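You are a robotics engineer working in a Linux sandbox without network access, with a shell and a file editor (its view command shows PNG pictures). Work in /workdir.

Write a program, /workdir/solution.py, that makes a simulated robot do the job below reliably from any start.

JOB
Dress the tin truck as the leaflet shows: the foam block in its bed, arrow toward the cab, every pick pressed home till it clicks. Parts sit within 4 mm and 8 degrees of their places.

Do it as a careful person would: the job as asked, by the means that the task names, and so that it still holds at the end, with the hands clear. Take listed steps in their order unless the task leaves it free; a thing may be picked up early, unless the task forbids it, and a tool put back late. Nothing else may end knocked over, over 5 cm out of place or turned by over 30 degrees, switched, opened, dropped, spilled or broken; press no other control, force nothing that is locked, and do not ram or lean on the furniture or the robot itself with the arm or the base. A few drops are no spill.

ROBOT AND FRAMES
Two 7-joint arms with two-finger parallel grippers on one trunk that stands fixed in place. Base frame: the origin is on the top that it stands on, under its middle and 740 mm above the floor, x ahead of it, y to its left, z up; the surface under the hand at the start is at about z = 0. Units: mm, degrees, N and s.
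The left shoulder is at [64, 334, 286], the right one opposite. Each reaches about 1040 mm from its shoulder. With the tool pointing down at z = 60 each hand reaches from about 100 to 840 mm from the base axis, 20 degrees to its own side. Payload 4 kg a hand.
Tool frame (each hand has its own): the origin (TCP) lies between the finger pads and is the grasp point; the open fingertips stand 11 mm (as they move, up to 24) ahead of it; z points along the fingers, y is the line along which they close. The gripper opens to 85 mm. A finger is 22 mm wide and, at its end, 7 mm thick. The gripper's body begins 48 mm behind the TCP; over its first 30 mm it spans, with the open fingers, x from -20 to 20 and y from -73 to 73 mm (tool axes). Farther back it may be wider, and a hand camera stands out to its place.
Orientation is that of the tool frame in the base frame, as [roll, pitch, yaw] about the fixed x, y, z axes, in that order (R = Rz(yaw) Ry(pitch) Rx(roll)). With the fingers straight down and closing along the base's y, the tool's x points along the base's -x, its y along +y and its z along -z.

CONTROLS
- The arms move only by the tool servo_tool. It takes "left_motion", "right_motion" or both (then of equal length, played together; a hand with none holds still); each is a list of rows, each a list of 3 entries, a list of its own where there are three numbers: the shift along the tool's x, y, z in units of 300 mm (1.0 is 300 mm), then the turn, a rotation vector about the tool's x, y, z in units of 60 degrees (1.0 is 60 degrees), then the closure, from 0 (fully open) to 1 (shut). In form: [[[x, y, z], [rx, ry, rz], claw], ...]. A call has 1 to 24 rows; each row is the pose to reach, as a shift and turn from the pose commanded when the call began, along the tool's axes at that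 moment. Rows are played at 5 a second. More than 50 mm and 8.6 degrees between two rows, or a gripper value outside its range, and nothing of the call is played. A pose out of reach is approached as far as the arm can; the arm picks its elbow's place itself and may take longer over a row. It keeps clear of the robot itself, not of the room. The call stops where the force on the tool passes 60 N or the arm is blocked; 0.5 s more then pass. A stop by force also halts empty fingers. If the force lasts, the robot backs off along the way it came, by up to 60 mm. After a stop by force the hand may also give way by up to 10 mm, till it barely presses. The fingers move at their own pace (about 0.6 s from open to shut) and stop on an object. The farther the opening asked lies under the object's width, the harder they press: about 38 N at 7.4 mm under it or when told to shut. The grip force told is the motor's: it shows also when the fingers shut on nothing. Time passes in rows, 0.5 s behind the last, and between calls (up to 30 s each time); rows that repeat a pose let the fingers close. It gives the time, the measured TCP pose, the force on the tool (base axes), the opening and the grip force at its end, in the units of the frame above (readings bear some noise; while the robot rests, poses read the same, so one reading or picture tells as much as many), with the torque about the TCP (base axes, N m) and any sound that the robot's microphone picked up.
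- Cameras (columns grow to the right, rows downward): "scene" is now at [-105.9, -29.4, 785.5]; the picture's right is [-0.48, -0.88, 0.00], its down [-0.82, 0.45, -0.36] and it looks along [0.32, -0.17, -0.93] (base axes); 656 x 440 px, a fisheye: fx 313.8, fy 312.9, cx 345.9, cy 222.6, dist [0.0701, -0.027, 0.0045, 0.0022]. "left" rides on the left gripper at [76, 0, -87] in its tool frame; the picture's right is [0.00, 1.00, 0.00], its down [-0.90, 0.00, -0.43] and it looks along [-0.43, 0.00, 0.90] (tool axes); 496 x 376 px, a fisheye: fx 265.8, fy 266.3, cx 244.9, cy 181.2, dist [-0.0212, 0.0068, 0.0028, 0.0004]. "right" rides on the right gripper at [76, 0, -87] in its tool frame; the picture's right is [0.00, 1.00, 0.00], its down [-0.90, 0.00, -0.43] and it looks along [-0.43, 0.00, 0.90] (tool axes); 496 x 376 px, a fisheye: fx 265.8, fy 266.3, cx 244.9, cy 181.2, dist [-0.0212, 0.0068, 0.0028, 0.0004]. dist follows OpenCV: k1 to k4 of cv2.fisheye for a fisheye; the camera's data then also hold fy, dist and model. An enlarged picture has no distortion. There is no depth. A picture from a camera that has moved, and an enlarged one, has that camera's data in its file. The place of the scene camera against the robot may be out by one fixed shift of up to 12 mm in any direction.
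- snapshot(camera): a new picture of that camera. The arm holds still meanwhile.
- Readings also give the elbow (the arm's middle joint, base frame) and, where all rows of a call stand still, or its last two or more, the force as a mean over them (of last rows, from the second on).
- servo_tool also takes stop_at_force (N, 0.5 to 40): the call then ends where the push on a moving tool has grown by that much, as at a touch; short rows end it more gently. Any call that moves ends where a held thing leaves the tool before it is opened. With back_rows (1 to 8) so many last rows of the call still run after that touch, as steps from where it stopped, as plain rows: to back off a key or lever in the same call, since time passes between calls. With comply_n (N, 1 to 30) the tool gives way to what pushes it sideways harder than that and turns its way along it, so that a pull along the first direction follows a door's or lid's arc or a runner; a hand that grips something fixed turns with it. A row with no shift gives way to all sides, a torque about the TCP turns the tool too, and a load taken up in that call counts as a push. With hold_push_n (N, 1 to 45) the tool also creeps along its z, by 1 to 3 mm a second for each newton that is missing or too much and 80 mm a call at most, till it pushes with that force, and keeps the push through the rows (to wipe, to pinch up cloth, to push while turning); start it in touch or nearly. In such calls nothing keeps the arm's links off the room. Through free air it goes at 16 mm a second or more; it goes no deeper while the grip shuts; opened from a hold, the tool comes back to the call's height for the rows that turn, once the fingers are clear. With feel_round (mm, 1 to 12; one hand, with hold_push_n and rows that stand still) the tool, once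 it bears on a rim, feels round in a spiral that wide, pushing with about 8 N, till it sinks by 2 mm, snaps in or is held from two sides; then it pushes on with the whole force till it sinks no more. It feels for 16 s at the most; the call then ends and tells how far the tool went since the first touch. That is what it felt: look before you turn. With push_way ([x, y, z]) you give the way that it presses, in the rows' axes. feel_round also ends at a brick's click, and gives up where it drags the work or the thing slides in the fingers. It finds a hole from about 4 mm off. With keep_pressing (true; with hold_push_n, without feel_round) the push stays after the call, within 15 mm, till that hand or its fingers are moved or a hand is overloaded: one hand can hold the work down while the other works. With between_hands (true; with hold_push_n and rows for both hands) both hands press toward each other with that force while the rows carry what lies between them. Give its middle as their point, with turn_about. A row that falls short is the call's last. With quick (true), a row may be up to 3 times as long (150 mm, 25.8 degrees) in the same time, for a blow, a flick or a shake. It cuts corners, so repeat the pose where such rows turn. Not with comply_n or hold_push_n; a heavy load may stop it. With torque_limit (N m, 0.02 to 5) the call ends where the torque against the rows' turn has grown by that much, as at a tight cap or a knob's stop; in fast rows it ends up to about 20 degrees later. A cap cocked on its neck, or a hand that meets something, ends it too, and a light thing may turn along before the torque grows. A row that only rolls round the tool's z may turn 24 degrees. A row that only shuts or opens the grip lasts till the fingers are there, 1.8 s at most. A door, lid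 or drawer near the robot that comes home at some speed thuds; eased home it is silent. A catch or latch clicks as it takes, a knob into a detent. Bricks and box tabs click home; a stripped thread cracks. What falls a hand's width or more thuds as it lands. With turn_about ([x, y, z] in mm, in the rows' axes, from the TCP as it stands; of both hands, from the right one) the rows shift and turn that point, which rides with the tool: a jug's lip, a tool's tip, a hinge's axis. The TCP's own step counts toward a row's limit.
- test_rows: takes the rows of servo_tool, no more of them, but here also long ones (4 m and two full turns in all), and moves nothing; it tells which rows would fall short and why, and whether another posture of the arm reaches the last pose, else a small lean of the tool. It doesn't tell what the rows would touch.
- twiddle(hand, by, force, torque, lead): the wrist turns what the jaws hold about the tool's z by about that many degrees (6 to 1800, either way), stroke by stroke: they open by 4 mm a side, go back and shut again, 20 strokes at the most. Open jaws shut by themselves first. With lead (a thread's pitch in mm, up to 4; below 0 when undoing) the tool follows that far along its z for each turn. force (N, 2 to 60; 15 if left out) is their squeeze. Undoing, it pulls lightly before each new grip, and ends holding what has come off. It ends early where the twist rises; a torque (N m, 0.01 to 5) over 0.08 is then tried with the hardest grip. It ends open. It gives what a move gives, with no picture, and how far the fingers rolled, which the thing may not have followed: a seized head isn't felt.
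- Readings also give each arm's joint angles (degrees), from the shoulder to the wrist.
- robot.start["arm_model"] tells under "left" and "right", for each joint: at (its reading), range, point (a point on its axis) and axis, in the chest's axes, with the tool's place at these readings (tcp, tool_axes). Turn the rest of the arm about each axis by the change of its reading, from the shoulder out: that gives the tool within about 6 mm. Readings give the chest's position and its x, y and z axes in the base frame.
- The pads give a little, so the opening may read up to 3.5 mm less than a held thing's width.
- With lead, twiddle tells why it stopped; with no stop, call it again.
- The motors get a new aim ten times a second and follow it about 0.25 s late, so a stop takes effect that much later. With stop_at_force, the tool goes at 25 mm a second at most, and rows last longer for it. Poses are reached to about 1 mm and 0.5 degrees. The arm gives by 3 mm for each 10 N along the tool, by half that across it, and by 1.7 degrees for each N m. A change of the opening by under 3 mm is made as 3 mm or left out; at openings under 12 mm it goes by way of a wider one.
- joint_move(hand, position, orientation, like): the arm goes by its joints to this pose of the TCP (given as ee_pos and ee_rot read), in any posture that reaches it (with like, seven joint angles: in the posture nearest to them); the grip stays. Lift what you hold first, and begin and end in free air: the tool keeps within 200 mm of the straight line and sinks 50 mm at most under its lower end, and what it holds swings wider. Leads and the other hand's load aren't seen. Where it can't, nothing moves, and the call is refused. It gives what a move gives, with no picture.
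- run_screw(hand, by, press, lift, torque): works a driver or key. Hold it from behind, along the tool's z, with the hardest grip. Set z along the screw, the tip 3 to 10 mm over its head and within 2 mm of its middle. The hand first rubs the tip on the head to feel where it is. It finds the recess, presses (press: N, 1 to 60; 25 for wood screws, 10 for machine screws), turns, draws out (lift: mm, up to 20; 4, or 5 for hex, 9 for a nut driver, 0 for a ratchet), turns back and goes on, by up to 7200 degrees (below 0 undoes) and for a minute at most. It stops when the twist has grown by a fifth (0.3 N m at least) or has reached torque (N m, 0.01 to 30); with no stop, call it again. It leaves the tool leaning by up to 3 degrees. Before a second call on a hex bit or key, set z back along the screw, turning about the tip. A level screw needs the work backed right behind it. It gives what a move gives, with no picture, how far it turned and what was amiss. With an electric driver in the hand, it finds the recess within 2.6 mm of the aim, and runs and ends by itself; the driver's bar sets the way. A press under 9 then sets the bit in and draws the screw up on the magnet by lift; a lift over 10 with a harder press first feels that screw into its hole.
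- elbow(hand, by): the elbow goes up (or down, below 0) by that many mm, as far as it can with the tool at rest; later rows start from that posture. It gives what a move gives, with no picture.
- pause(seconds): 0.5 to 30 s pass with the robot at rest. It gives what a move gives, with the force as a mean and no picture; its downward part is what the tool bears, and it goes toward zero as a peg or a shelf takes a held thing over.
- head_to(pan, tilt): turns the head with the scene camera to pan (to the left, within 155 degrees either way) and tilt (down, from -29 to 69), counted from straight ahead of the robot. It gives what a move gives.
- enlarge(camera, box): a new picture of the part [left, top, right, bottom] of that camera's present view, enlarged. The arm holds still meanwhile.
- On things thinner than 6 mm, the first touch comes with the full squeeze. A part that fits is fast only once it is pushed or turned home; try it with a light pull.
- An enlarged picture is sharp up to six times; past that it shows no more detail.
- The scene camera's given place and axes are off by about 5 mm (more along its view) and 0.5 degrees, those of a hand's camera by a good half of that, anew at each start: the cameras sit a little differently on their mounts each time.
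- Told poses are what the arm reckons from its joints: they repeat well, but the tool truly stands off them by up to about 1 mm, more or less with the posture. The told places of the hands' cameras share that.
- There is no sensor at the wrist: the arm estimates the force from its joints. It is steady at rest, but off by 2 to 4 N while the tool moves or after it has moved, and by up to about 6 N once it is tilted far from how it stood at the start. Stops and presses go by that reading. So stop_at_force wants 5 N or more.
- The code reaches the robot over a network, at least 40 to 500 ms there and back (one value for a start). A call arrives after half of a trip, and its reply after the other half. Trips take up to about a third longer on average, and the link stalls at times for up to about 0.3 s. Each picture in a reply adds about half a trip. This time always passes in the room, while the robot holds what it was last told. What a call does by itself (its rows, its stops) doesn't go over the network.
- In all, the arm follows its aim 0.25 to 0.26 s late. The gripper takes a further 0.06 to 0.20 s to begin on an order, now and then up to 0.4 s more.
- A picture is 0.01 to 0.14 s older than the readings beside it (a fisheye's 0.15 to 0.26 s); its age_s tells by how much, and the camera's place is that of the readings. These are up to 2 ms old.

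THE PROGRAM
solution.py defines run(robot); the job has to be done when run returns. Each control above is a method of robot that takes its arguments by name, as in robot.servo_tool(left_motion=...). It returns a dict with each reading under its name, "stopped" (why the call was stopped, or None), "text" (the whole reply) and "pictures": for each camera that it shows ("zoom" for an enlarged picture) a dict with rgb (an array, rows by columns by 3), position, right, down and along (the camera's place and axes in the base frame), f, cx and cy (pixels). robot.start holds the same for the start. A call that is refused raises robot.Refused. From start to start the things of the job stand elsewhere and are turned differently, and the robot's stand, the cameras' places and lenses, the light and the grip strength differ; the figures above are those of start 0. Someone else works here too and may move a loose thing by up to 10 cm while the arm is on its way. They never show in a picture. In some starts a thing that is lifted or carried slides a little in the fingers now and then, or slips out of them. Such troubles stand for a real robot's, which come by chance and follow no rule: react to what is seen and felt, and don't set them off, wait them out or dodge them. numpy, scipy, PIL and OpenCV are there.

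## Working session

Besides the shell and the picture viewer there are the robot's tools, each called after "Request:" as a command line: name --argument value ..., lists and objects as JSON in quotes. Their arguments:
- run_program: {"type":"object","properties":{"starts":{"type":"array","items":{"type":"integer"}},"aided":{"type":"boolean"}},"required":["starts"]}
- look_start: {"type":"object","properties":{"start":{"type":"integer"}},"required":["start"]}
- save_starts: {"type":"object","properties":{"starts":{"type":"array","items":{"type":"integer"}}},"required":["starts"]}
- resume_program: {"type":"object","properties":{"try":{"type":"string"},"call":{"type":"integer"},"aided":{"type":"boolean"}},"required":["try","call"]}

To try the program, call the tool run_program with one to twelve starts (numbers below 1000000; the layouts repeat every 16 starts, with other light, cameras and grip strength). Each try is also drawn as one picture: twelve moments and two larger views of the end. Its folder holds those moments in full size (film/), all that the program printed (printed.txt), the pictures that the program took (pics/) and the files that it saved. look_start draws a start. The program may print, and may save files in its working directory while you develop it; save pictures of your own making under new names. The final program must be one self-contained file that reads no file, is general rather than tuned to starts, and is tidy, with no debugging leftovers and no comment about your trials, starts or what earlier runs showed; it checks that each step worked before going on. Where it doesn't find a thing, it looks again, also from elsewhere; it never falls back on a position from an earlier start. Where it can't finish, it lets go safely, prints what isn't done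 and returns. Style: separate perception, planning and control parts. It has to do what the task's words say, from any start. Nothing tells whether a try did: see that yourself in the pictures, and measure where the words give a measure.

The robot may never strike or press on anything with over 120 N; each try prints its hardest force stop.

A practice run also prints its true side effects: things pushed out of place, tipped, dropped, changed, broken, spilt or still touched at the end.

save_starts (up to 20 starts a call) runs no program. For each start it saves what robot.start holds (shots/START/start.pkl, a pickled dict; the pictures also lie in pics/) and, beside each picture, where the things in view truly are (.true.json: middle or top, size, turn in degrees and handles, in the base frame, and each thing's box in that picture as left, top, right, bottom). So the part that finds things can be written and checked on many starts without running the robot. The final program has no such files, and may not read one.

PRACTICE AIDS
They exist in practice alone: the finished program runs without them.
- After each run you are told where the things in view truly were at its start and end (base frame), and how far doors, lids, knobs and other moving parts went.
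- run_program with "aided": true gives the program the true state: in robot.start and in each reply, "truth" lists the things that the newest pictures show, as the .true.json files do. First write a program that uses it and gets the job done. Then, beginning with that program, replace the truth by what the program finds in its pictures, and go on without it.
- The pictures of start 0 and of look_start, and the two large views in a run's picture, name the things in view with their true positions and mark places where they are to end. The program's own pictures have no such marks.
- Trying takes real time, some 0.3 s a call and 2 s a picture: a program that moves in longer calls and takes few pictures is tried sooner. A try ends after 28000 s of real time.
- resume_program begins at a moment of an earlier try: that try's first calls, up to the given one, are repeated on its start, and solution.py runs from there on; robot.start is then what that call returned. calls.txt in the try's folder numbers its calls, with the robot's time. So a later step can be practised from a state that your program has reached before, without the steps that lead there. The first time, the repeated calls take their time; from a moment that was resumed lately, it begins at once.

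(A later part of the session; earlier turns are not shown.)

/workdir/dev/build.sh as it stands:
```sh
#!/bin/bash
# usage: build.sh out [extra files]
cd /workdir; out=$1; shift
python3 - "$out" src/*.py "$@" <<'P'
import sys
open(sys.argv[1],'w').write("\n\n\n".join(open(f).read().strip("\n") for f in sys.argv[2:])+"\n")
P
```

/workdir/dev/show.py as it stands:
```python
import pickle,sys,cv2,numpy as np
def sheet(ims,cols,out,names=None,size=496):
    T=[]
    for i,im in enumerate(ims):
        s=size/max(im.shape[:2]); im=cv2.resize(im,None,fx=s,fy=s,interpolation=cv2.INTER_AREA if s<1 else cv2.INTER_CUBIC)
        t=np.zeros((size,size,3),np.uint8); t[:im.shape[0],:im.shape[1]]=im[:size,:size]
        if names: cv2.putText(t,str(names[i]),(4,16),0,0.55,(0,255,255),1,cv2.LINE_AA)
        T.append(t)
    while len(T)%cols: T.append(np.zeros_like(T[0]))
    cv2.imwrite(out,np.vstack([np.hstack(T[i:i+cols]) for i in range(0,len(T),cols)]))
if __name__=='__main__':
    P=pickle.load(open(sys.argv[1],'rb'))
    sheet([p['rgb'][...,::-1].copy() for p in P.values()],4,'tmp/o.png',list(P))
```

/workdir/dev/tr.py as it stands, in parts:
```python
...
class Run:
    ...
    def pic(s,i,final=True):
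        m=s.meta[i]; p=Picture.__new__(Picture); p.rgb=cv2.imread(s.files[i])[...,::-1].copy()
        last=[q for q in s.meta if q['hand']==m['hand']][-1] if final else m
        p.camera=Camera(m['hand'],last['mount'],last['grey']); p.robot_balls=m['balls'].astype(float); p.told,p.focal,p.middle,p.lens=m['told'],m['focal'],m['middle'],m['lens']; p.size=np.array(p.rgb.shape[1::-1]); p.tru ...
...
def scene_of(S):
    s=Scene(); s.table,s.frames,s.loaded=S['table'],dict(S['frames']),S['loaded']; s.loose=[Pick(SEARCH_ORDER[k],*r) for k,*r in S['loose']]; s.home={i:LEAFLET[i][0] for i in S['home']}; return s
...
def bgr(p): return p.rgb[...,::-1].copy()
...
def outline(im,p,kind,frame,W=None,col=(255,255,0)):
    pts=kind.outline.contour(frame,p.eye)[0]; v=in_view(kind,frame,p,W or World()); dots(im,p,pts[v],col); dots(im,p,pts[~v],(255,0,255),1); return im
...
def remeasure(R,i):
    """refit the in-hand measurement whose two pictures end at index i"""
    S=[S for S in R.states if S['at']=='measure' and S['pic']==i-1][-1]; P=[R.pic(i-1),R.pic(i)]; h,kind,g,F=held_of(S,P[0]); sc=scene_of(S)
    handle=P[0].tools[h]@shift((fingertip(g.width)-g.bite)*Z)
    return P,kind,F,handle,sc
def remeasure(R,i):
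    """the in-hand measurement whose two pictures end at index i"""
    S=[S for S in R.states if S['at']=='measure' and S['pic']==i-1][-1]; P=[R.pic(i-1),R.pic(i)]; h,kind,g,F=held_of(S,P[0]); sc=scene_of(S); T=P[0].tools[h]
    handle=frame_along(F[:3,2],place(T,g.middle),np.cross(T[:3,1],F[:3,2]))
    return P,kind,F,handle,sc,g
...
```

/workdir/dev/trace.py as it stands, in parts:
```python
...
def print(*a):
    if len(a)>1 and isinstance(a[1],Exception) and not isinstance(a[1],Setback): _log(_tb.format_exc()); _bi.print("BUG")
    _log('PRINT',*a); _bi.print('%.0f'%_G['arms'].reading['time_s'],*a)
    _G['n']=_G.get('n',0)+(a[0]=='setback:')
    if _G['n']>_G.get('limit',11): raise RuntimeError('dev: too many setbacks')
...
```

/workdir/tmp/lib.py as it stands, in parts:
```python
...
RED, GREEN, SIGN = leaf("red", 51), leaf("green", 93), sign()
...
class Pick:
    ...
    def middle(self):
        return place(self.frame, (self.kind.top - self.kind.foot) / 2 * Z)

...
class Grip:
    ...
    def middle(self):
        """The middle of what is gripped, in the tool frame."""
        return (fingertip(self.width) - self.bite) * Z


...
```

Request:
run_program --starts '[89,66,68,69,70,71,75,76]' --aided true

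```text
start 89: the program ran to its end; ended at 1532 s after 788 calls; force stops 0; side effects: none; picture: runs/032_start89/film.png
truly, at the start (base frame, mm): bare tin truck middle [345.0, -143.0, 124.0], turned 90.0 degrees; floral foam block middle [536.0, -540.0, 56.0], turned 160.0 degrees; orange blossom pick middle [585.0, -76.0, 23.0], turned 169.0 degrees; orange blossom pick middle [578.0, 129.0, 23.0], turned -118.0 degrees; purple blossom pick middle [244.0, -589.0, 23.0], turned -96.0 degrees; purple blossom pick middle [435.0, 203.0, 23.0], turned 116.0 degrees; yellow blossom pick middle [530.0, -398.0, 23.0], turned 107.0 degrees; short red leaf pick middle [476.0, -746.0, 6.0], turned -97.0 degrees; short red leaf pick middle [585.0, 27.0, 6.0], turned -159.0 degrees; tall green leaf pick middle [252.0, -163.0, 6.0], turned -35.0 degrees; tall green leaf pick middle [366.0, -373.0, 89.0], turned 16.0 degrees; pink pumpkin pick middle [295.0, -690.0, 27.0], turned 137.0 degrees; cream pumpkin pick middle [597.0, -167.0, 26.0], turned -51.0 degrees; black sign pick middle [313.0, -504.0, 69.0], turned 92.0 degrees; bare truck front wheels middle [345.0, -10.0, 40.0], turned to 0.0 degrees (shut 0.0, open 360.0); bare truck rear wheels middle [345.0, -285.0, 40.0], turned to 0.0 degrees (shut 0.0, open 360.0)
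truly, at the end (base frame, mm): bare tin truck middle [345.0, -133.0, 124.0], turned 90.0 degrees; floral foam block middle [345.0, -261.0, 102.0], turned 90.0 degrees; orange blossom pick middle [390.0, -231.0, 138.0], turned 122.0 degrees; orange blossom pick middle [300.0, -282.0, 138.0], turned 141.0 degrees; purple blossom pick middle [390.0, -283.0, 138.0], turned 7.0 degrees; purple blossom pick middle [300.0, -230.0, 138.0], turned 110.0 degrees; yellow blossom pick middle [345.0, -329.0, 138.0], turned -22.0 degrees; short red leaf pick middle [388.0, -327.0, 175.0], turned 90.0 degrees; short red leaf pick middle [302.0, -326.0, 175.0], turned 90.0 degrees; tall green leaf pick middle [390.0, -192.0, 196.0], turned 90.0 degrees; tall green leaf pick middle [300.0, -191.0, 196.0], turned 91.0 degrees; pink pumpkin pick middle [345.0, -211.0, 176.0], turned -107.0 degrees; cream pumpkin pick middle [345.0, -275.0, 173.0], turned -33.0 degrees; black sign pick middle [333.0, -244.0, 193.0], turned 92.0 degrees; truck leaflet middle [74.0, -643.0, 133.0], turned 92.0 degrees; square pick rack middle [350.0, -503.0, 17.0], turned 92.0 degrees
truly, parts that move: bare truck front wheels turns from 0 (shut) to 360 (open) degrees: 0 at the start, 0 to 14 on the way, 14 at the end; bare truck rear wheels turns from 0 (shut) to 360 (open) degrees: 0 at the start, 0 to 14 on the way, 14 at the end
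1148 setback: the red leaf missed its hole
home 12 t 1532 cpu 169 mem 396 pics 142

start 66: the program ran to its end; ended at 1801 s after 957 calls; force stops 0; side effects: none; picture: runs/032_start66/film.png
truly, at the start (base frame, mm): bare tin truck middle [295.0, -143.0, 124.0], turned 90.0 degrees; floral foam block middle [476.0, -478.0, 56.0], turned -93.0 degrees; orange blossom pick middle [491.0, -356.0, 16.0], turned -69.0 degrees; orange blossom pick middle [498.0, 234.0, 23.0], turned 160.0 degrees; purple blossom pick middle [462.0, -629.0, 23.0], turned 49.0 degrees; purple blossom pick middle [528.0, -230.0, 23.0], turned -63.0 degrees; yellow blossom pick middle [529.0, -92.0, 23.0], turned 59.0 degrees; short red leaf pick middle [314.0, -408.0, 6.0], turned 97.0 degrees; short red leaf pick middle [307.0, 195.0, 6.0], turned 117.0 degrees; tall green leaf pick middle [243.0, -659.0, 6.0], turned -103.0 degrees; tall green leaf pick middle [249.0, -429.0, 6.0], turned 91.0 degrees; pink pumpkin pick middle [161.0, -493.0, 27.0], turned 77.0 degrees; cream pumpkin pick middle [544.0, 35.0, 26.0], turned -180.0 degrees; black sign pick middle [255.0, -549.0, 69.0], turned 88.0 degrees; square pick rack middle [292.0, -550.0, 17.0], turned 88.0 degrees; truck leaflet middle [-4.0, -640.0, 133.0], turned 90.0 degrees
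truly, at the end (base frame, mm): bare tin truck middle [294.0, -143.0, 124.0], turned 90.0 degrees; floral foam block middle [294.0, -272.0, 102.0], turned 90.0 degrees; orange blossom pick middle [339.0, -242.0, 138.0], turned -35.0 degrees; orange blossom pick middle [249.0, -294.0, 138.0], turned -34.0 degrees; purple blossom pick middle [339.0, -294.0, 138.0], turned 47.0 degrees; purple blossom pick middle [249.0, -242.0, 138.0], turned 106.0 degrees; yellow blossom pick middle [294.0, -340.0, 138.0], turned -151.0 degrees; short red leaf pick middle [337.0, -338.0, 175.0], turned 89.0 degrees; short red leaf pick middle [251.0, -338.0, 175.0], turned 91.0 degrees; tall green leaf pick middle [249.0, -203.0, 196.0], turned -90.0 degrees; tall green leaf pick middle [339.0, -203.0, 196.0], turned -90.0 degrees; pink pumpkin pick middle [294.0, -222.0, 176.0], turned 59.0 degrees; cream pumpkin pick middle [294.0, -286.0, 173.0], turned -77.0 degrees; black sign pick middle [282.0, -255.0, 193.0], turned 90.0 degrees; square pick rack middle [292.0, -550.0, 17.0], turned 88.0 degrees
truly, parts that move: bare truck front wheels turns from 0 (shut) to 360 (open) degrees: 0 at the start, -17.3 to 99.7 on the way, -0.4 at the end; bare truck rear wheels turns from 0 (shut) to 360 (open) degrees: 0 at the start, -20.1 to 99.6 on the way, -0.6 at the end
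302 setback: the orange blossom has slipped out of the fingers
1052 setback: the red leaf has slipped out of the fingers
1090 setback: the fingers missed the pick
1168 setback: the grip does not suit the hole
1268 setback: the red leaf missed its hole
1314 setback: the red leaf missed its hole
1320 setback: the grip does not suit the hole
home 12 t 1801 cpu 171 mem 357 pics 175

start 68: the program ran to its end; ended at 1295 s after 704 calls; force stops 0; side effects: none; picture: runs/032_start68/film.png
truly, at the start (base frame, mm): bare tin truck middle [295.0, -143.0, 124.0], turned 90.0 degrees; floral foam block middle [426.0, -489.0, 56.0], turned 85.0 degrees; orange blossom pick middle [543.0, -27.0, 23.0], turned -84.0 degrees; orange blossom pick middle [560.0, -129.0, 23.0], turned -139.0 degrees; purple blossom pick middle [150.0, -561.0, 23.0], turned -118.0 degrees; purple blossom pick middle [317.0, 153.0, 23.0], turned 80.0 degrees; yellow blossom pick middle [555.0, -254.0, 23.0], turned 42.0 degrees; short red leaf pick middle [416.0, -656.0, 6.0], turned 28.0 degrees; short red leaf pick middle [471.0, 179.0, 6.0], turned -83.0 degrees; tall green leaf pick middle [206.0, -686.0, 6.0], turned -96.0 degrees; tall green leaf pick middle [431.0, -329.0, 6.0], turned 88.0 degrees; pink pumpkin pick middle [258.0, -721.0, 27.0], turned 101.0 degrees; cream pumpkin pick middle [551.0, -391.0, 26.0], turned 122.0 degrees; black sign pick middle [247.0, -550.0, 69.0], turned 90.0 degrees; long pick rack middle [460.0, -100.0, 17.0], turned 90.0 degrees; bare truck front wheels middle [295.0, -10.0, 40.0], turned to -0.0 degrees (shut 0.0, open 360.0)
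truly, at the end (base frame, mm): bare tin truck middle [295.0, -146.0, 124.0], turned 90.0 degrees; floral foam block middle [297.0, -275.0, 102.0], turned 90.0 degrees; orange blossom pick middle [252.0, -297.0, 138.0], turned 4.0 degrees; orange blossom pick middle [342.0, -245.0, 138.0], turned 107.0 degrees; purple blossom pick middle [342.0, -297.0, 138.0], turned 63.0 degrees; purple blossom pick middle [252.0, -245.0, 138.0], turned 99.0 degrees; yellow blossom pick middle [296.0, -343.0, 138.0], turned 180.0 degrees; short red leaf pick middle [339.0, -341.0, 175.0], turned -89.0 degrees; short red leaf pick middle [253.0, -341.0, 175.0], turned -91.0 degrees; tall green leaf pick middle [252.0, -206.0, 196.0], turned -92.0 degrees; tall green leaf pick middle [342.0, -206.0, 196.0], turned 89.0 degrees; pink pumpkin pick middle [297.0, -225.0, 176.0], turned -106.0 degrees; cream pumpkin pick middle [297.0, -289.0, 173.0], turned 16.0 degrees; black sign pick middle [285.0, -258.0, 193.0], turned -90.0 degrees; square pick rack middle [285.0, -550.0, 17.0], turned 90.0 degrees
truly, parts that move: bare truck front wheels turns from 0 (shut) to 360 (open) degrees: -0 at the start, -5.2 to 1.4 on the way, -5.2 at the end; bare truck rear wheels turns from 0 (shut) to 360 (open) degrees: -0 at the start, -5.4 to 1.3 on the way, -5.4 at the end
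home 12 t 1295 cpu 105 mem 354 pics 128

start 69: the program ran to its end; ended at 1739 s after 924 calls; force stops 0; side effects: none; picture: runs/032_start69/film.png
truly, at the start (base frame, mm): bare tin truck middle [247.0, -160.0, 124.0], turned 90.0 degrees; floral foam block middle [508.0, -574.0, 56.0], turned -4.0 degrees; orange blossom pick middle [380.0, -394.0, 23.0], turned -2.0 degrees; orange blossom pick middle [580.0, -113.0, 23.0], turned 62.0 degrees; purple blossom pick middle [544.0, -359.0, 23.0], turned -171.0 degrees; purple blossom pick middle [481.0, 239.0, 23.0], turned -41.0 degrees; yellow blossom pick middle [567.0, -223.0, 23.0], turned 115.0 degrees; short red leaf pick middle [245.0, -755.0, 6.0], turned -52.0 degrees; short red leaf pick middle [329.0, 122.0, 6.0], turned 101.0 degrees; tall green leaf pick middle [210.0, -534.0, 6.0], turned 164.0 degrees; tall green leaf pick middle [595.0, -426.0, 5.0], turned 58.0 degrees; pink pumpkin pick middle [372.0, -550.0, 51.0], turned 90.0 degrees; cream pumpkin pick middle [597.0, 60.0, 26.0], turned -5.0 degrees; black sign pick middle [298.0, -550.0, 69.0], turned 90.0 degrees; square pick rack middle [335.0, -550.0, 17.0], turned 90.0 degrees; bare truck rear wheels middle [248.0, -302.0, 40.0], turned to -0.0 degrees (shut 0.0, open 360.0)
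truly, at the end (base frame, mm): bare tin truck middle [248.0, -285.0, 124.0], turned 91.0 degrees; floral foam block middle [251.0, -417.0, 102.0], turned 91.0 degrees; orange blossom pick middle [206.0, -440.0, 138.0], turned -79.0 degrees; orange blossom pick middle [295.0, -386.0, 138.0], turned -149.0 degrees; purple blossom pick middle [296.0, -438.0, 138.0], turned -99.0 degrees; purple blossom pick middle [205.0, -388.0, 138.0], turned -42.0 degrees; yellow blossom pick middle [252.0, -485.0, 138.0], turned -37.0 degrees; short red leaf pick middle [295.0, -482.0, 175.0], turned -90.0 degrees; short red leaf pick middle [209.0, -484.0, 175.0], turned 92.0 degrees; tall green leaf pick middle [294.0, -347.0, 196.0], turned 90.0 degrees; tall green leaf pick middle [204.0, -349.0, 196.0], turned -89.0 degrees; pink pumpkin pick middle [250.0, -367.0, 176.0], turned 61.0 degrees; cream pumpkin pick middle [251.0, -431.0, 173.0], turned 168.0 degrees; black sign pick middle [238.0, -400.0, 193.0], turned 91.0 degrees; square pick rack middle [337.0, -570.0, 17.0], turned 90.0 degrees; truck leaflet middle [34.0, -621.0, 133.0], turned 90.0 degrees
truly, parts that move: bare truck rear wheels turns from 0 (shut) to 360 (open) degrees: -0 at the start, -187.1 to 11.4 on the way, -183.8 at the end; bare truck front wheels turns from 0 (shut) to 360 (open) degrees: -0 at the start, -183.6 to 11.5 on the way, -180 at the end
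564 setback: the grip does not suit the hole
1305 setback: the green leaf missed its hole
1413 setback: the grip does not suit the hole
1486 setback: no place from which to see the pick in the hand
1504 setback: no place from which to see the pick in the hand
1553 setback: the green leaf did not click
1582 setback: the grip does not suit the hole
1595 setback: the grip does not lead to the hole
home 12 t 1739 cpu 174 mem 367 pics 166

start 70: the program ran to its end; ended at 1469 s after 787 calls; force stops 0; side effects: none; picture: runs/032_start70/film.png
truly, at the start (base frame, mm): bare tin truck middle [345.0, -102.0, 124.0], turned 91.0 degrees; floral foam block middle [529.0, -514.0, 56.0], turned -67.0 degrees; orange blossom pick middle [509.0, -359.0, 23.0], turned -70.0 degrees; orange blossom pick middle [584.0, -104.0, 23.0], turned 88.0 degrees; purple blossom pick middle [222.0, -550.0, 23.0], turned 179.0 degrees; purple blossom pick middle [586.0, -247.0, 23.0], turned 56.0 degrees; yellow blossom pick middle [492.0, -202.0, 41.0], turned 89.0 degrees; short red leaf pick middle [239.0, -676.0, 6.0], turned 34.0 degrees; short red leaf pick middle [520.0, 241.0, 6.0], turned -39.0 degrees; tall green leaf pick middle [404.0, -643.0, 6.0], turned -14.0 degrees; tall green leaf pick middle [245.0, -423.0, 6.0], turned -48.0 degrees; pink pumpkin pick middle [380.0, -366.0, 27.0], turned -171.0 degrees; cream pumpkin pick middle [607.0, 1.0, 26.0], turned 132.0 degrees; black sign pick middle [308.0, -510.0, 69.0], turned 91.0 degrees; square pick rack middle [345.0, -510.0, 17.0], turned 91.0 degrees; bare truck front wheels middle [342.0, 31.0, 40.0], turned to -0.0 degrees (shut 0.0, open 360.0)
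truly, at the end (base frame, mm): bare tin truck middle [345.0, -99.0, 124.0], turned 91.0 degrees; floral foam block middle [347.0, -227.0, 102.0], turned 92.0 degrees; orange blossom pick middle [392.0, -196.0, 138.0], turned -51.0 degrees; orange blossom pick middle [303.0, -250.0, 138.0], turned -47.0 degrees; purple blossom pick middle [393.0, -248.0, 138.0], turned 13.0 degrees; purple blossom pick middle [302.0, -198.0, 138.0], turned 67.0 degrees; yellow blossom pick middle [349.0, -295.0, 138.0], turned 140.0 degrees; short red leaf pick middle [392.0, -292.0, 175.0], turned -89.0 degrees; short red leaf pick middle [306.0, -294.0, 175.0], turned -89.0 degrees; tall green leaf pick middle [390.0, -157.0, 196.0], turned -88.0 degrees; tall green leaf pick middle [300.0, -159.0, 196.0], turned -88.0 degrees; pink pumpkin pick middle [346.0, -177.0, 176.0], turned 139.0 degrees; cream pumpkin pick middle [348.0, -241.0, 173.0], turned 145.0 degrees; black sign pick middle [335.0, -210.0, 193.0], turned 93.0 degrees; square pick rack middle [345.0, -510.0, 17.0], turned 91.0 degrees; truck leaflet middle [38.0, -626.0, 133.0], turned 90.0 degrees
truly, parts that move: bare truck front wheels turns from 0 (shut) to 360 (open) degrees: -0 at the start, -0 to 11.4 on the way, 4 at the end; bare truck rear wheels turns from 0 (shut) to 360 (open) degrees: -0 at the start, -0 to 11.9 on the way, 4 at the end
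1143 setback: no free way for the left arm
home 12 t 1469 cpu 134 mem 356 pics 137

start 71: the program ran to its end; ended at 1114 s after 550 calls; force stops 0; side effects: dt short is still touched; picture: runs/032_start71/film.png
truly, at the start (base frame, mm): bare tin truck middle [245.0, -142.0, 124.0], turned 90.0 degrees; floral foam block middle [447.0, -495.0, 56.0], turned 93.0 degrees; orange blossom pick middle [406.0, -263.0, 41.0], turned 92.0 degrees; orange blossom pick middle [495.0, -181.0, 23.0], turned 32.0 degrees; purple blossom pick middle [338.0, -891.0, 33.0], turned 155.0 degrees; purple blossom pick middle [486.0, 17.0, 23.0], turned 11.0 degrees; yellow blossom pick middle [278.0, -402.0, 23.0], turned 95.0 degrees; short red leaf pick middle [397.0, -342.0, 6.0], turned 46.0 degrees; short red leaf pick middle [415.0, 152.0, 6.0], turned 66.0 degrees; tall green leaf pick middle [382.0, -676.0, 6.0], turned -5.0 degrees; tall green leaf pick middle [487.0, -305.0, 6.0], turned -158.0 degrees; pink pumpkin pick middle [151.0, -715.0, 27.0], turned -89.0 degrees; cream pumpkin pick middle [451.0, -104.0, 24.0], turned 50.0 degrees; black sign pick middle [197.0, -550.0, 69.0], turned 90.0 degrees; long pick rack middle [400.0, -76.0, 17.0], turned 92.0 degrees; bare truck front wheels middle [245.0, -10.0, 40.0], turned to -0.0 degrees (shut 0.0, open 360.0)
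truly, at the end (base frame, mm): bare tin truck middle [246.0, -138.0, 124.0], turned 90.0 degrees; floral foam block middle [246.0, -268.0, 102.0], turned 90.0 degrees; orange blossom pick middle [201.0, -290.0, 138.0], turned 75.0 degrees; orange blossom pick middle [291.0, -238.0, 138.0], turned 107.0 degrees; purple blossom pick middle [201.0, -238.0, 138.0], turned -158.0 degrees; purple blossom pick middle [291.0, -290.0, 138.0], turned 139.0 degrees; yellow blossom pick middle [246.0, -336.0, 138.0], turned -54.0 degrees; short red leaf pick middle [343.0, -130.0, 334.0], turned -130.0 degrees; short red leaf pick middle [415.0, 152.0, 6.0], turned 66.0 degrees; tall green leaf pick middle [382.0, -676.0, 6.0], turned -5.0 degrees; tall green leaf pick middle [487.0, -305.0, 6.0], turned -158.0 degrees; pink pumpkin pick middle [245.0, -218.0, 176.0], turned -146.0 degrees; cream pumpkin pick middle [246.0, -282.0, 173.0], turned 120.0 degrees; black sign pick middle [197.0, -550.0, 69.0], turned 90.0 degrees; bare truck rear wheels middle [246.0, -281.0, 40.0], turned to 6.3 degrees (shut 0.0, open 360.0); bare truck front wheels middle [245.0, -6.0, 40.0], turned to 6.7 degrees (shut 0.0, open 360.0)
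truly, parts that move: bare truck front wheels turns from 0 (shut) to 360 (open) degrees: -0 at the start, -0.3 to 6.7 on the way, 6.7 at the end; bare truck rear wheels turns from 0 (shut) to 360 (open) degrees: -0 at the start, -3.5 to 6.3 on the way, 6.3 at the end
748 setback: no way to bring the cream pumpkin to its hole
762 setback: no way to bring the cream pumpkin to its hole
1026 setback: the red leaf is hard to make out in the hand
1030 setback: the red leaf is hard to make out in the hand
1039 setback: the red leaf is hard to make out in the hand
1044 setback: the red leaf is hard to make out in the hand
1056 setback: the red leaf is hard to make out in the hand
1073 setback: the red leaf is hard to make out in the hand
1080 setback: the red leaf is hard to make out in the hand
1092 setback: the red leaf is hard to make out in the hand
1102 setback: the red leaf is hard to make out in the hand
1113 setback: the red leaf is hard to make out in the hand
^^
RuntimeError: dev: too many setbacks

home 7 t 1113 cpu 130 mem 350 pics 122

start 75: the program ran to its end; ended at 1603 s after 794 calls; force stops 0; side effects: none; picture: runs/032_start75/film.png
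truly, at the start (base frame, mm): bare tin truck middle [295.0, -93.0, 124.0], turned 90.0 degrees; floral foam block middle [488.0, -568.0, 56.0], turned -95.0 degrees; orange blossom pick middle [558.0, -71.0, 23.0], turned 149.0 degrees; orange blossom pick middle [446.0, 276.0, 23.0], turned -162.0 degrees; purple blossom pick middle [549.0, -317.0, 23.0], turned 64.0 degrees; purple blossom pick middle [558.0, -175.0, 23.0], turned 166.0 degrees; yellow blossom pick middle [494.0, -25.0, 41.0], turned 82.0 degrees; short red leaf pick middle [381.0, -585.0, 6.0], turned 173.0 degrees; short red leaf pick middle [387.0, 254.0, 6.0], turned 83.0 degrees; tall green leaf pick middle [413.0, -344.0, 6.0], turned -39.0 degrees; tall green leaf pick middle [237.0, -647.0, 6.0], turned 71.0 degrees; pink pumpkin pick middle [158.0, -399.0, 23.0], turned -15.0 degrees; cream pumpkin pick middle [529.0, 81.0, 26.0], turned -150.0 degrees; black sign pick middle [211.0, -456.0, 69.0], turned 92.0 degrees; bare truck front wheels middle [295.0, 40.0, 40.0], turned to -0.0 degrees (shut 0.0, open 360.0); bare truck rear wheels middle [295.0, -235.0, 40.0], turned to -0.0 degrees (shut 0.0, open 360.0)
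truly, at the end (base frame, mm): bare tin truck middle [295.0, -96.0, 124.0], turned 90.0 degrees; floral foam block middle [296.0, -227.0, 102.0], turned 90.0 degrees; orange blossom pick middle [341.0, -197.0, 138.0], turned -151.0 degrees; orange blossom pick middle [251.0, -249.0, 138.0], turned 146.0 degrees; purple blossom pick middle [341.0, -249.0, 138.0], turned 59.0 degrees; purple blossom pick middle [251.0, -197.0, 138.0], turned -142.0 degrees; yellow blossom pick middle [295.0, -295.0, 138.0], turned -80.0 degrees; short red leaf pick middle [338.0, -293.0, 175.0], turned 90.0 degrees; short red leaf pick middle [252.0, -293.0, 175.0], turned -92.0 degrees; tall green leaf pick middle [341.0, -158.0, 196.0], turned -92.0 degrees; tall green leaf pick middle [251.0, -158.0, 196.0], turned 89.0 degrees; pink pumpkin pick middle [296.0, -177.0, 176.0], turned -60.0 degrees; cream pumpkin pick middle [296.0, -241.0, 173.0], turned 164.0 degrees; black sign pick middle [284.0, -210.0, 193.0], turned 90.0 degrees
truly, parts that move: bare truck front wheels turns from 0 (shut) to 360 (open) degrees: -0 at the start, -7 to 6.1 on the way, -5.2 at the end; bare truck rear wheels turns from 0 (shut) to 360 (open) degrees: -0 at the start, -7 to 6.1 on the way, -5.2 at the end
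843 setback: the pink pumpkin is no longer where it was
home 12 t 1603 cpu 136 mem 363 pics 150

start 76: the program ran to its end; ended at 1546 s after 748 calls; force stops 0; side effects: none; picture: runs/032_start76/film.png
truly, at the start (base frame, mm): bare tin truck middle [245.0, -143.0, 124.0], turned 90.0 degrees; floral foam block middle [374.0, -508.0, 56.0], turned 94.0 degrees; orange blossom pick middle [362.0, -405.0, 32.0], turned 175.0 degrees; orange blossom pick middle [511.0, -175.0, 23.0], turned -179.0 degrees; purple blossom pick middle [337.0, -649.0, 23.0], turned -147.0 degrees; purple blossom pick middle [402.0, 161.0, 23.0], turned 90.0 degrees; yellow blossom pick middle [483.0, -364.0, 23.0], turned 97.0 degrees; short red leaf pick middle [115.0, -539.0, 6.0], turned 173.0 degrees; short red leaf pick middle [411.0, 230.0, 6.0], turned 84.0 degrees; tall green leaf pick middle [194.0, -707.0, 6.0], turned 40.0 degrees; tall green leaf pick middle [376.0, -384.0, 6.0], turned -101.0 degrees; pink pumpkin pick middle [189.0, -443.0, 51.0], turned 102.0 degrees; cream pumpkin pick middle [526.0, -78.0, 31.0], turned 18.0 degrees; black sign pick middle [197.0, -550.0, 69.0], turned 90.0 degrees; long pick rack middle [410.0, -100.0, 17.0], turned 90.0 degrees; square pick rack middle [235.0, -550.0, 17.0], turned 90.0 degrees
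truly, at the end (base frame, mm): bare tin truck middle [245.0, -147.0, 124.0], turned 90.0 degrees; floral foam block middle [245.0, -276.0, 102.0], turned 90.0 degrees; orange blossom pick middle [200.0, -297.0, 138.0], turned 89.0 degrees; orange blossom pick middle [291.0, -246.0, 138.0], turned 120.0 degrees; purple blossom pick middle [290.0, -298.0, 138.0], turned 26.0 degrees; purple blossom pick middle [201.0, -245.0, 138.0], turned -147.0 degrees; yellow blossom pick middle [245.0, -344.0, 138.0], turned 75.0 degrees; short red leaf pick middle [288.0, -342.0, 175.0], turned 89.0 degrees; short red leaf pick middle [202.0, -341.0, 175.0], turned -91.0 degrees; tall green leaf pick middle [291.0, -207.0, 196.0], turned 89.0 degrees; tall green leaf pick middle [201.0, -206.0, 196.0], turned -91.0 degrees; pink pumpkin pick middle [246.0, -226.0, 176.0], turned 86.0 degrees; cream pumpkin pick middle [245.0, -290.0, 173.0], turned 115.0 degrees; black sign pick middle [233.0, -259.0, 193.0], turned -90.0 degrees; square pick rack middle [234.0, -550.0, 17.0], turned 90.0 degrees
truly, parts that move: bare truck rear wheels turns from 0 (shut) to 360 (open) degrees: -0 at the start, -6.1 to 3 on the way, -6.1 at the end; bare truck front wheels turns from 0 (shut) to 360 (open) degrees: -0 at the start, -6.1 to 2.8 on the way, -6.1 at the end
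1062 setback: the red leaf has slipped out of the fingers
1114 setback: the red leaf has slipped out of the fingers
home 12 t 1546 cpu 121 mem 361 pics 139
```

```bash
cd /workdir; f=runs/032_start71/log.txt; awk '$1>960 && $1<1045' $f | cut -c1-175 | awk '!/inhand/ || (++n%5==1)' | head -50; export OMP_NUM_THREADS=1; cat > tmp/a.py <<'EOF'
from tr import *
R=Run(71,'032')
idx=[S['pic'] for S in R.states if S['at']=='measure'][-10:]; print(idx)
ims=[]
for i in idx[:4]:
    P,kind,F,handle,sc,g=remeasure(R,i+1)
    ims+=[outline(bgr(p),p,kind,F) for p in P]
sheet(ims,4,'tmp/a.png',size=380)
EOF
PYTHONPATH=$PYTHONPATH:dev python tmp/a.py
```

```text
 960.3 #467 p98    . l [ 249.4 -211.9  208.4] F [ 0.1 -2.3  1.9] gap 62.4 0.1  
 962.0 #468 p98  press_round <pink pumpkin [ 247. -218.  178.] ax[  0   0 100] s0.00 sp9.0 err[1.5 0.7 6.2] dt0(t0)> 6
 967.5 #471 p98     . l [ 247.7 -218.   280.5] F [-0.4 -1.3 -0.1] gap 22.4 0.0  
 969.8 #472 p98     . l [ 248.1 -218.2  242.3] F [-0.8 -0.7  1.3] gap 22.4 0.0  
 969.8 #472 p98   push_home left [[ 247.7 -218.4  230.4] z[   0    0 -100] x[71 70  0]]
 972.1 #473 p98      . l [ 247.7 -218.7  230.5] F [ 1.  -0.3  3.8] gap 22.4 0.1  
 976.8 #478 p98      . l [ 247.9 -220.   229. ] F [ 0.3 -0.1 12.4] gap 22.4 0.8  snap
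 977.8 #479 p98   = push_home True 
 978.9 #480 p98 plant 7
 978.9 #480 p98  examine <red leaf [ 398. -344.   10.] ax[ 72 -70  -4] s0.79 sp3.1 err[ 1.2 -2.5  4.2] dt0(t92) dyaw-0>
 982.0 #482 p99   park left
 992.5 #487 p100  = examine (<red leaf [ 398. -343.    6.] ax[ 71 -70  -3] s0.74 sp0.6 err[ 0.7 -1.  -0.1] dt-0(t92) dyaw-0>,()) 
 992.5 #487 p100  = best_taking <right <stem z26 lean-90 bite4.6 op22> c1.7 dep[0. 0. 0.]> 
 992.5 #487 p100  take <red leaf [ 398. -343.    6.] ax[ 71 -70  -3] s0.74 sp0.6 err[ 0.7 -1.  -0.1] dt-0(t92) dyaw-0> <right <stem z26 lean-90 bite4.6 op22> c1.7 dep[0. 0. 0.
 995.5 #488 p100     . r [ 391.9 -257.2  121.3] F [-0.9  1.6 -0.1] gap 22.1 0.1  
1000.4 #490 p100   aim_again right <red leaf [ 398. -343.    6.] ax[ 71 -70  -3] s0.74 sp0.6 err[ 0.7 -1.  -0.1] dt-0(t92) dyaw-0> <stem z26 lean-90 bite4.6 op22> ()
1000.4 #491 p101   = aim_again [[ 386.1 -329.2   25.6] z[ -9  -6 -99] x[ 71 -70  -3]] 
1002.7 #492 p101     . r [ 388.6 -328.2   50.8] F [ 1.   1.7 -1.2] gap 22.1 0.1  
1004.9 #493 p101     . r [ 386.1 -328.5   26. ] F [0.8 1.  1.5] gap 21.6 0.2  
1006.4 #494 p101     . r [ 386.1 -328.9   26. ] F [ 1.7  1.6 -0.6] gap 4.7 16.4  
1010.4 #495 p101     . r [ 386.  -329.    95.7] F [-0.4  0.2 -0.8] gap 4.7 17.2  
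1010.4 #495 p101  hand_over <face z94 lean30 bite9.0 op24>
1011.7 #496 p101     . l [469.2 272.4 419.1] F [-0.7 -1.   0.1] gap 22.4 0.0  
1025.6 #502 p101   measure
1025.6 #504 p103    inhand <red leaf [358.   6. 309.] ax[-78 -12  61] s0.13 sp3.7 err[ 36.7   9.6 -28.7] dt-1(t53) dyaw-9> [1.8 0.3 2.2] [-0.5 -3.  -2.3]
1025.6 #504 p103    inhand <red leaf [358.   2. 310.] ax[-43 -77  47] s0.19 sp1.6 err[ 37.3   5.9 -28.5] dt9(t53) dyaw-10> [-7.5  0.6  6.8] [ 0.6 41.1 -2.1]
1025.6 #504 p103   !! measure the red leaf is hard to make out in the hand
1025.6 #504 p103  !! hand_over the red leaf is hard to make out in the hand
1025.6 #504 p103 !! plant the red leaf is hard to make out in the hand
1025.6 #504 p103 PRINT setback: the red leaf is hard to make out in the hand
1025.6 #504 p103 plant 7
1025.6 #504 p103  hand_over <face z94 lean30 bite9.0 op24>
1030.4 #506 p103   measure
1030.4 #508 p105    inhand <red leaf [ 358. -125.  309.] ax[-77 -16  62] s0.14 sp3.2 err[ 38.3   8.8 -29.1] dt-1(t53) dyaw-5> [1.8 0.2 1.2] [-0.9 -0.6  0. ]
1030.4 #508 p105    inhand <red leaf [ 364. -125.  304.] ax[-37 -82  43] s0.13 sp4.0 err[ 43.9   9.  -34. ] dt11(t53) dyaw-11> [-10.6   0.5  -0.9] [ 1.1 46.  -2. ]
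1030.4 #508 p105   !! measure the red leaf is hard to make out in the hand
1030.4 #508 p105  !! hand_over the red leaf is hard to make out in the hand
1030.4 #508 p105 !! plant the red leaf is hard to make out in the hand
1030.4 #508 p105 PRINT setback: the red leaf is hard to make out in the hand
1030.4 #508 p105 plant 7
1030.4 #508 p105  hand_over <face z94 lean30 bite9.0 op24>
1038.8 #510 p105   measure
1038.8 #512 p107    inhand <red leaf [ 229. -124.  298.] ax[-78 -15  60] s0.15 sp3.5 err[ 37.7   9.5 -30.7] dt1(t52) dyaw-8> [1.6 0.1 0.5] [-0.3 -1.4 -3.3]
1038.8 #512 p107    inhand <red leaf [ 223. -125.  303.] ax[-77 -16  62] s0.18 sp2.9 err[ 32.4   8.6 -26.2] dt-0(t52) dyaw-3> [1.1 0.2 7.5] [-1.3 -0.2  1.1]
1038.8 #512 p107   !! measure the red leaf is hard to make out in the hand
1038.8 #512 p107  !! hand_over the red leaf is hard to make out in the hand
1038.8 #512 p107 !! plant the red leaf is hard to make out in the hand
1038.8 #512 p107 PRINT setback: the red leaf is hard to make out in the hand
1038.8 #512 p107 plant 7
1038.8 #512 p107  hand_over <face z94 lean30 bite9.0 op24>
[102, 104, 106, 108, 110, 112, 114, 116, 118, 120]
```

View /workdir/tmp/a.png

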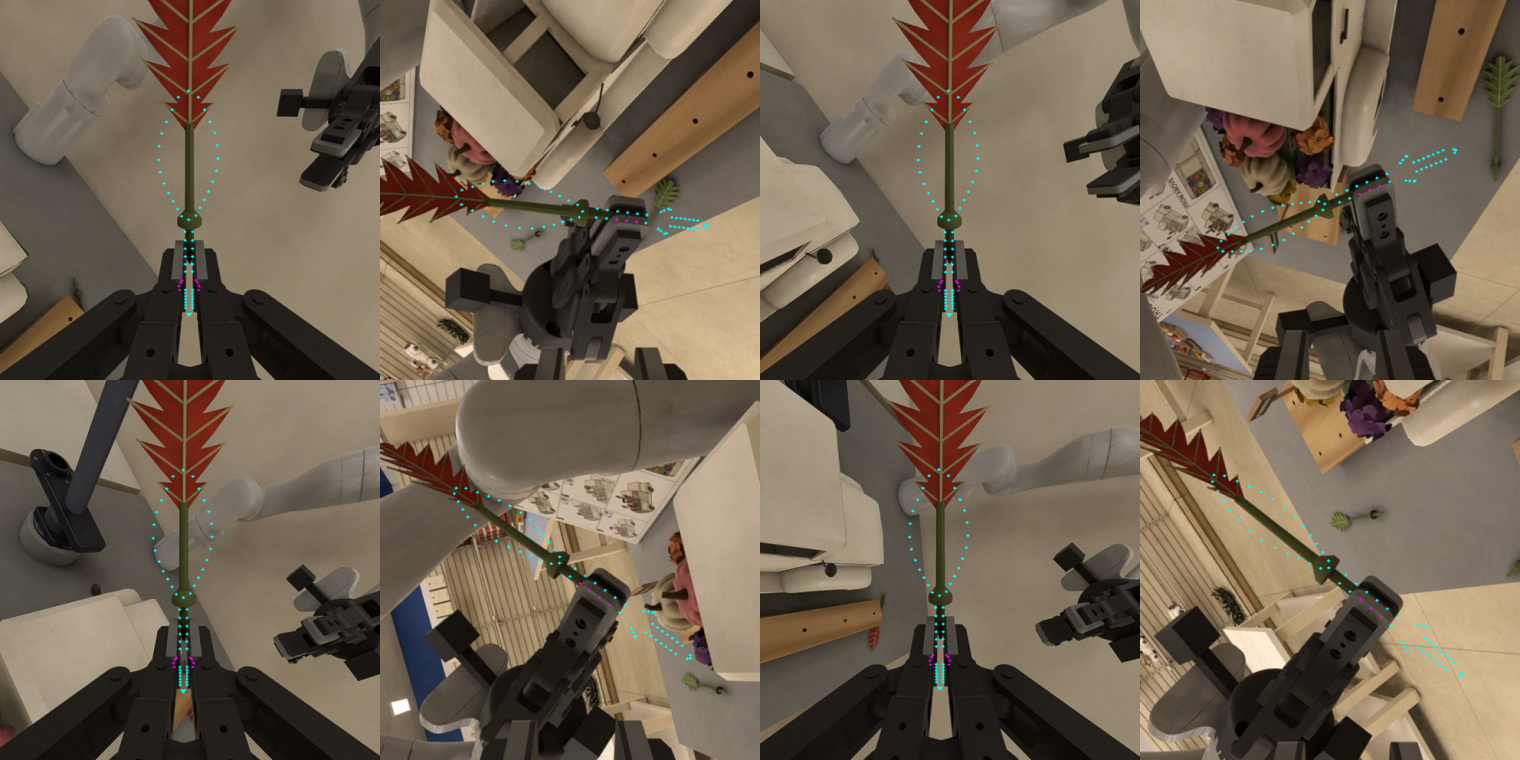

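```bash
cd /workdir; export OMP_NUM_THREADS=1; cat > tmp/a.py <<'EOF'
from tr import *
R=Run(71,'032')
for i in range(98,106):
    p=R.pic(i); print(i,R.meta[i]['call'],R.meta[i]['hand'],[(t['centre'],t['yaw'],t['tilt'],t['call']) for t in p.truth if 'red' in t['name']], p.tools['right'][:3,3])
S=[S for S in R.states if S['at']=='aim_again' and S['call']==490][0]; sc=scene_of(S); pk=[q for q in sc.loose if q.kind is RED and q.middle[1]<0][0]
sheet([outline(bgr(R.pic(i)),R.pic(i),RED,pk.frame) for i in (99,100,101)],3,'tmp/a.png',size=400)
for m in R.moves:
    if 490<=m[8]<=503: print(m[8],m[0],m[1],m[2].round(),m[5].round(),round(m[6],1),m[7])
EOF
PYTHONPATH=$PYTHONPATH:dev python tmp/a.py
```

```text
98 460 right [([397.0, -342.0, 6.0], 46.0, 92, 460), ([415.0, 152.0, 6.0], 66.0, 92, 460)] [ 322.3 -408.4  293.4]
99 482 right [([397.0, -342.0, 6.0], 46.0, 92, 482), ([415.0, 152.0, 6.0], 66.0, 92, 482)] [ 414.  -404.9  138. ]
100 487 right [([397.0, -342.0, 6.0], 46.0, 92, 487), ([415.0, 152.0, 6.0], 66.0, 92, 487)] [ 391.6 -257.2  120.9]
101 491 right [([397.0, -342.0, 6.0], 46.0, 92, 491), ([415.0, 152.0, 6.0], 66.0, 92, 491)] [ 391.4 -326.4   80. ]
102 503 right [([321.0, -4.0, 338.0], -146.0, 53, 503), ([415.0, 152.0, 6.0], 66.0, 92, 503)] [378.1  -9.2 297.5]
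103 504 left [([321.0, -4.0, 338.0], -146.0, 53, 504), ([415.0, 152.0, 6.0], 66.0, 92, 504)] [378.1  -9.2 297.5]
104 507 right [([320.0, -135.0, 338.0], -146.0, 53, 507), ([415.0, 152.0, 6.0], 66.0, 92, 507)] [ 377.6 -139.4  297.6]
105 508 left [([320.0, -134.0, 338.0], -146.0, 53, 508), ([415.0, 152.0, 6.0], 66.0, 92, 508)] [ 377.6 -139.4  297.6]
490 joint_move right [ 24.  13.   3. 108.   9.  48. -88.] [  4.  28.   1. 121.   4.  36. -50.] 2.8 None
492 servo_tool right [  4.  28.   1. 121.   4.  36. -50.] [  4.  32.   1. 122.   4.  31. -50.] 2.3 None
493 servo_tool right [  4.  32.   1. 122.   4.  31. -50.] [  5.  36.   2. 124.   4.  27. -51.] 2.2 None
494 servo_tool right [  5.  36.   2. 124.   4.  27. -51.] [  4.  36.   2. 124.   4.  27. -51.] 1.5 None
495 servo_tool right [  4.  36.   2. 124.   4.  27. -51.] [  4.  26.   2. 121.   4.  40. -50.] 4.0 None
496 servo_tool left [   8.   10.    1.   75.   -0.   90. -115.] [   8.   10.    1.   75.   -0.   90. -115.] 1.3 None
497 joint_move right [  4.  26.   2. 121.   4.  40. -50.] [ -4.  20.  -2. 118. -20.  46. -71.] 2.3 None
498 joint_move right [ -4.  20.  -2. 118. -20.  46. -71.] [ -15.   12.   -7.  113.  -54.   56. -105.] 3.0 None
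499 joint_move right [ -15.   12.   -7.  113.  -54.   56. -105.] [  -6.   27.   -4.  115.  -67.   75. -129.] 2.1 None
500 joint_move right [  -6.   27.   -4.  115.  -67.   75. -129.] [   3.   41.   -0.  116.  -78.   91. -150.] 2.1 None
501 joint_move left [   8.   10.    1.   75.   -0.   90. -115.] [  17.   10.   -2.   93.  -31.   88. -125.] 2.7 None
502 joint_move left [  17.   10.   -2.   93.  -31.   88. -125.] [   8.    3.    5.  102.  -48.   78. -127.] 1.7 None
```

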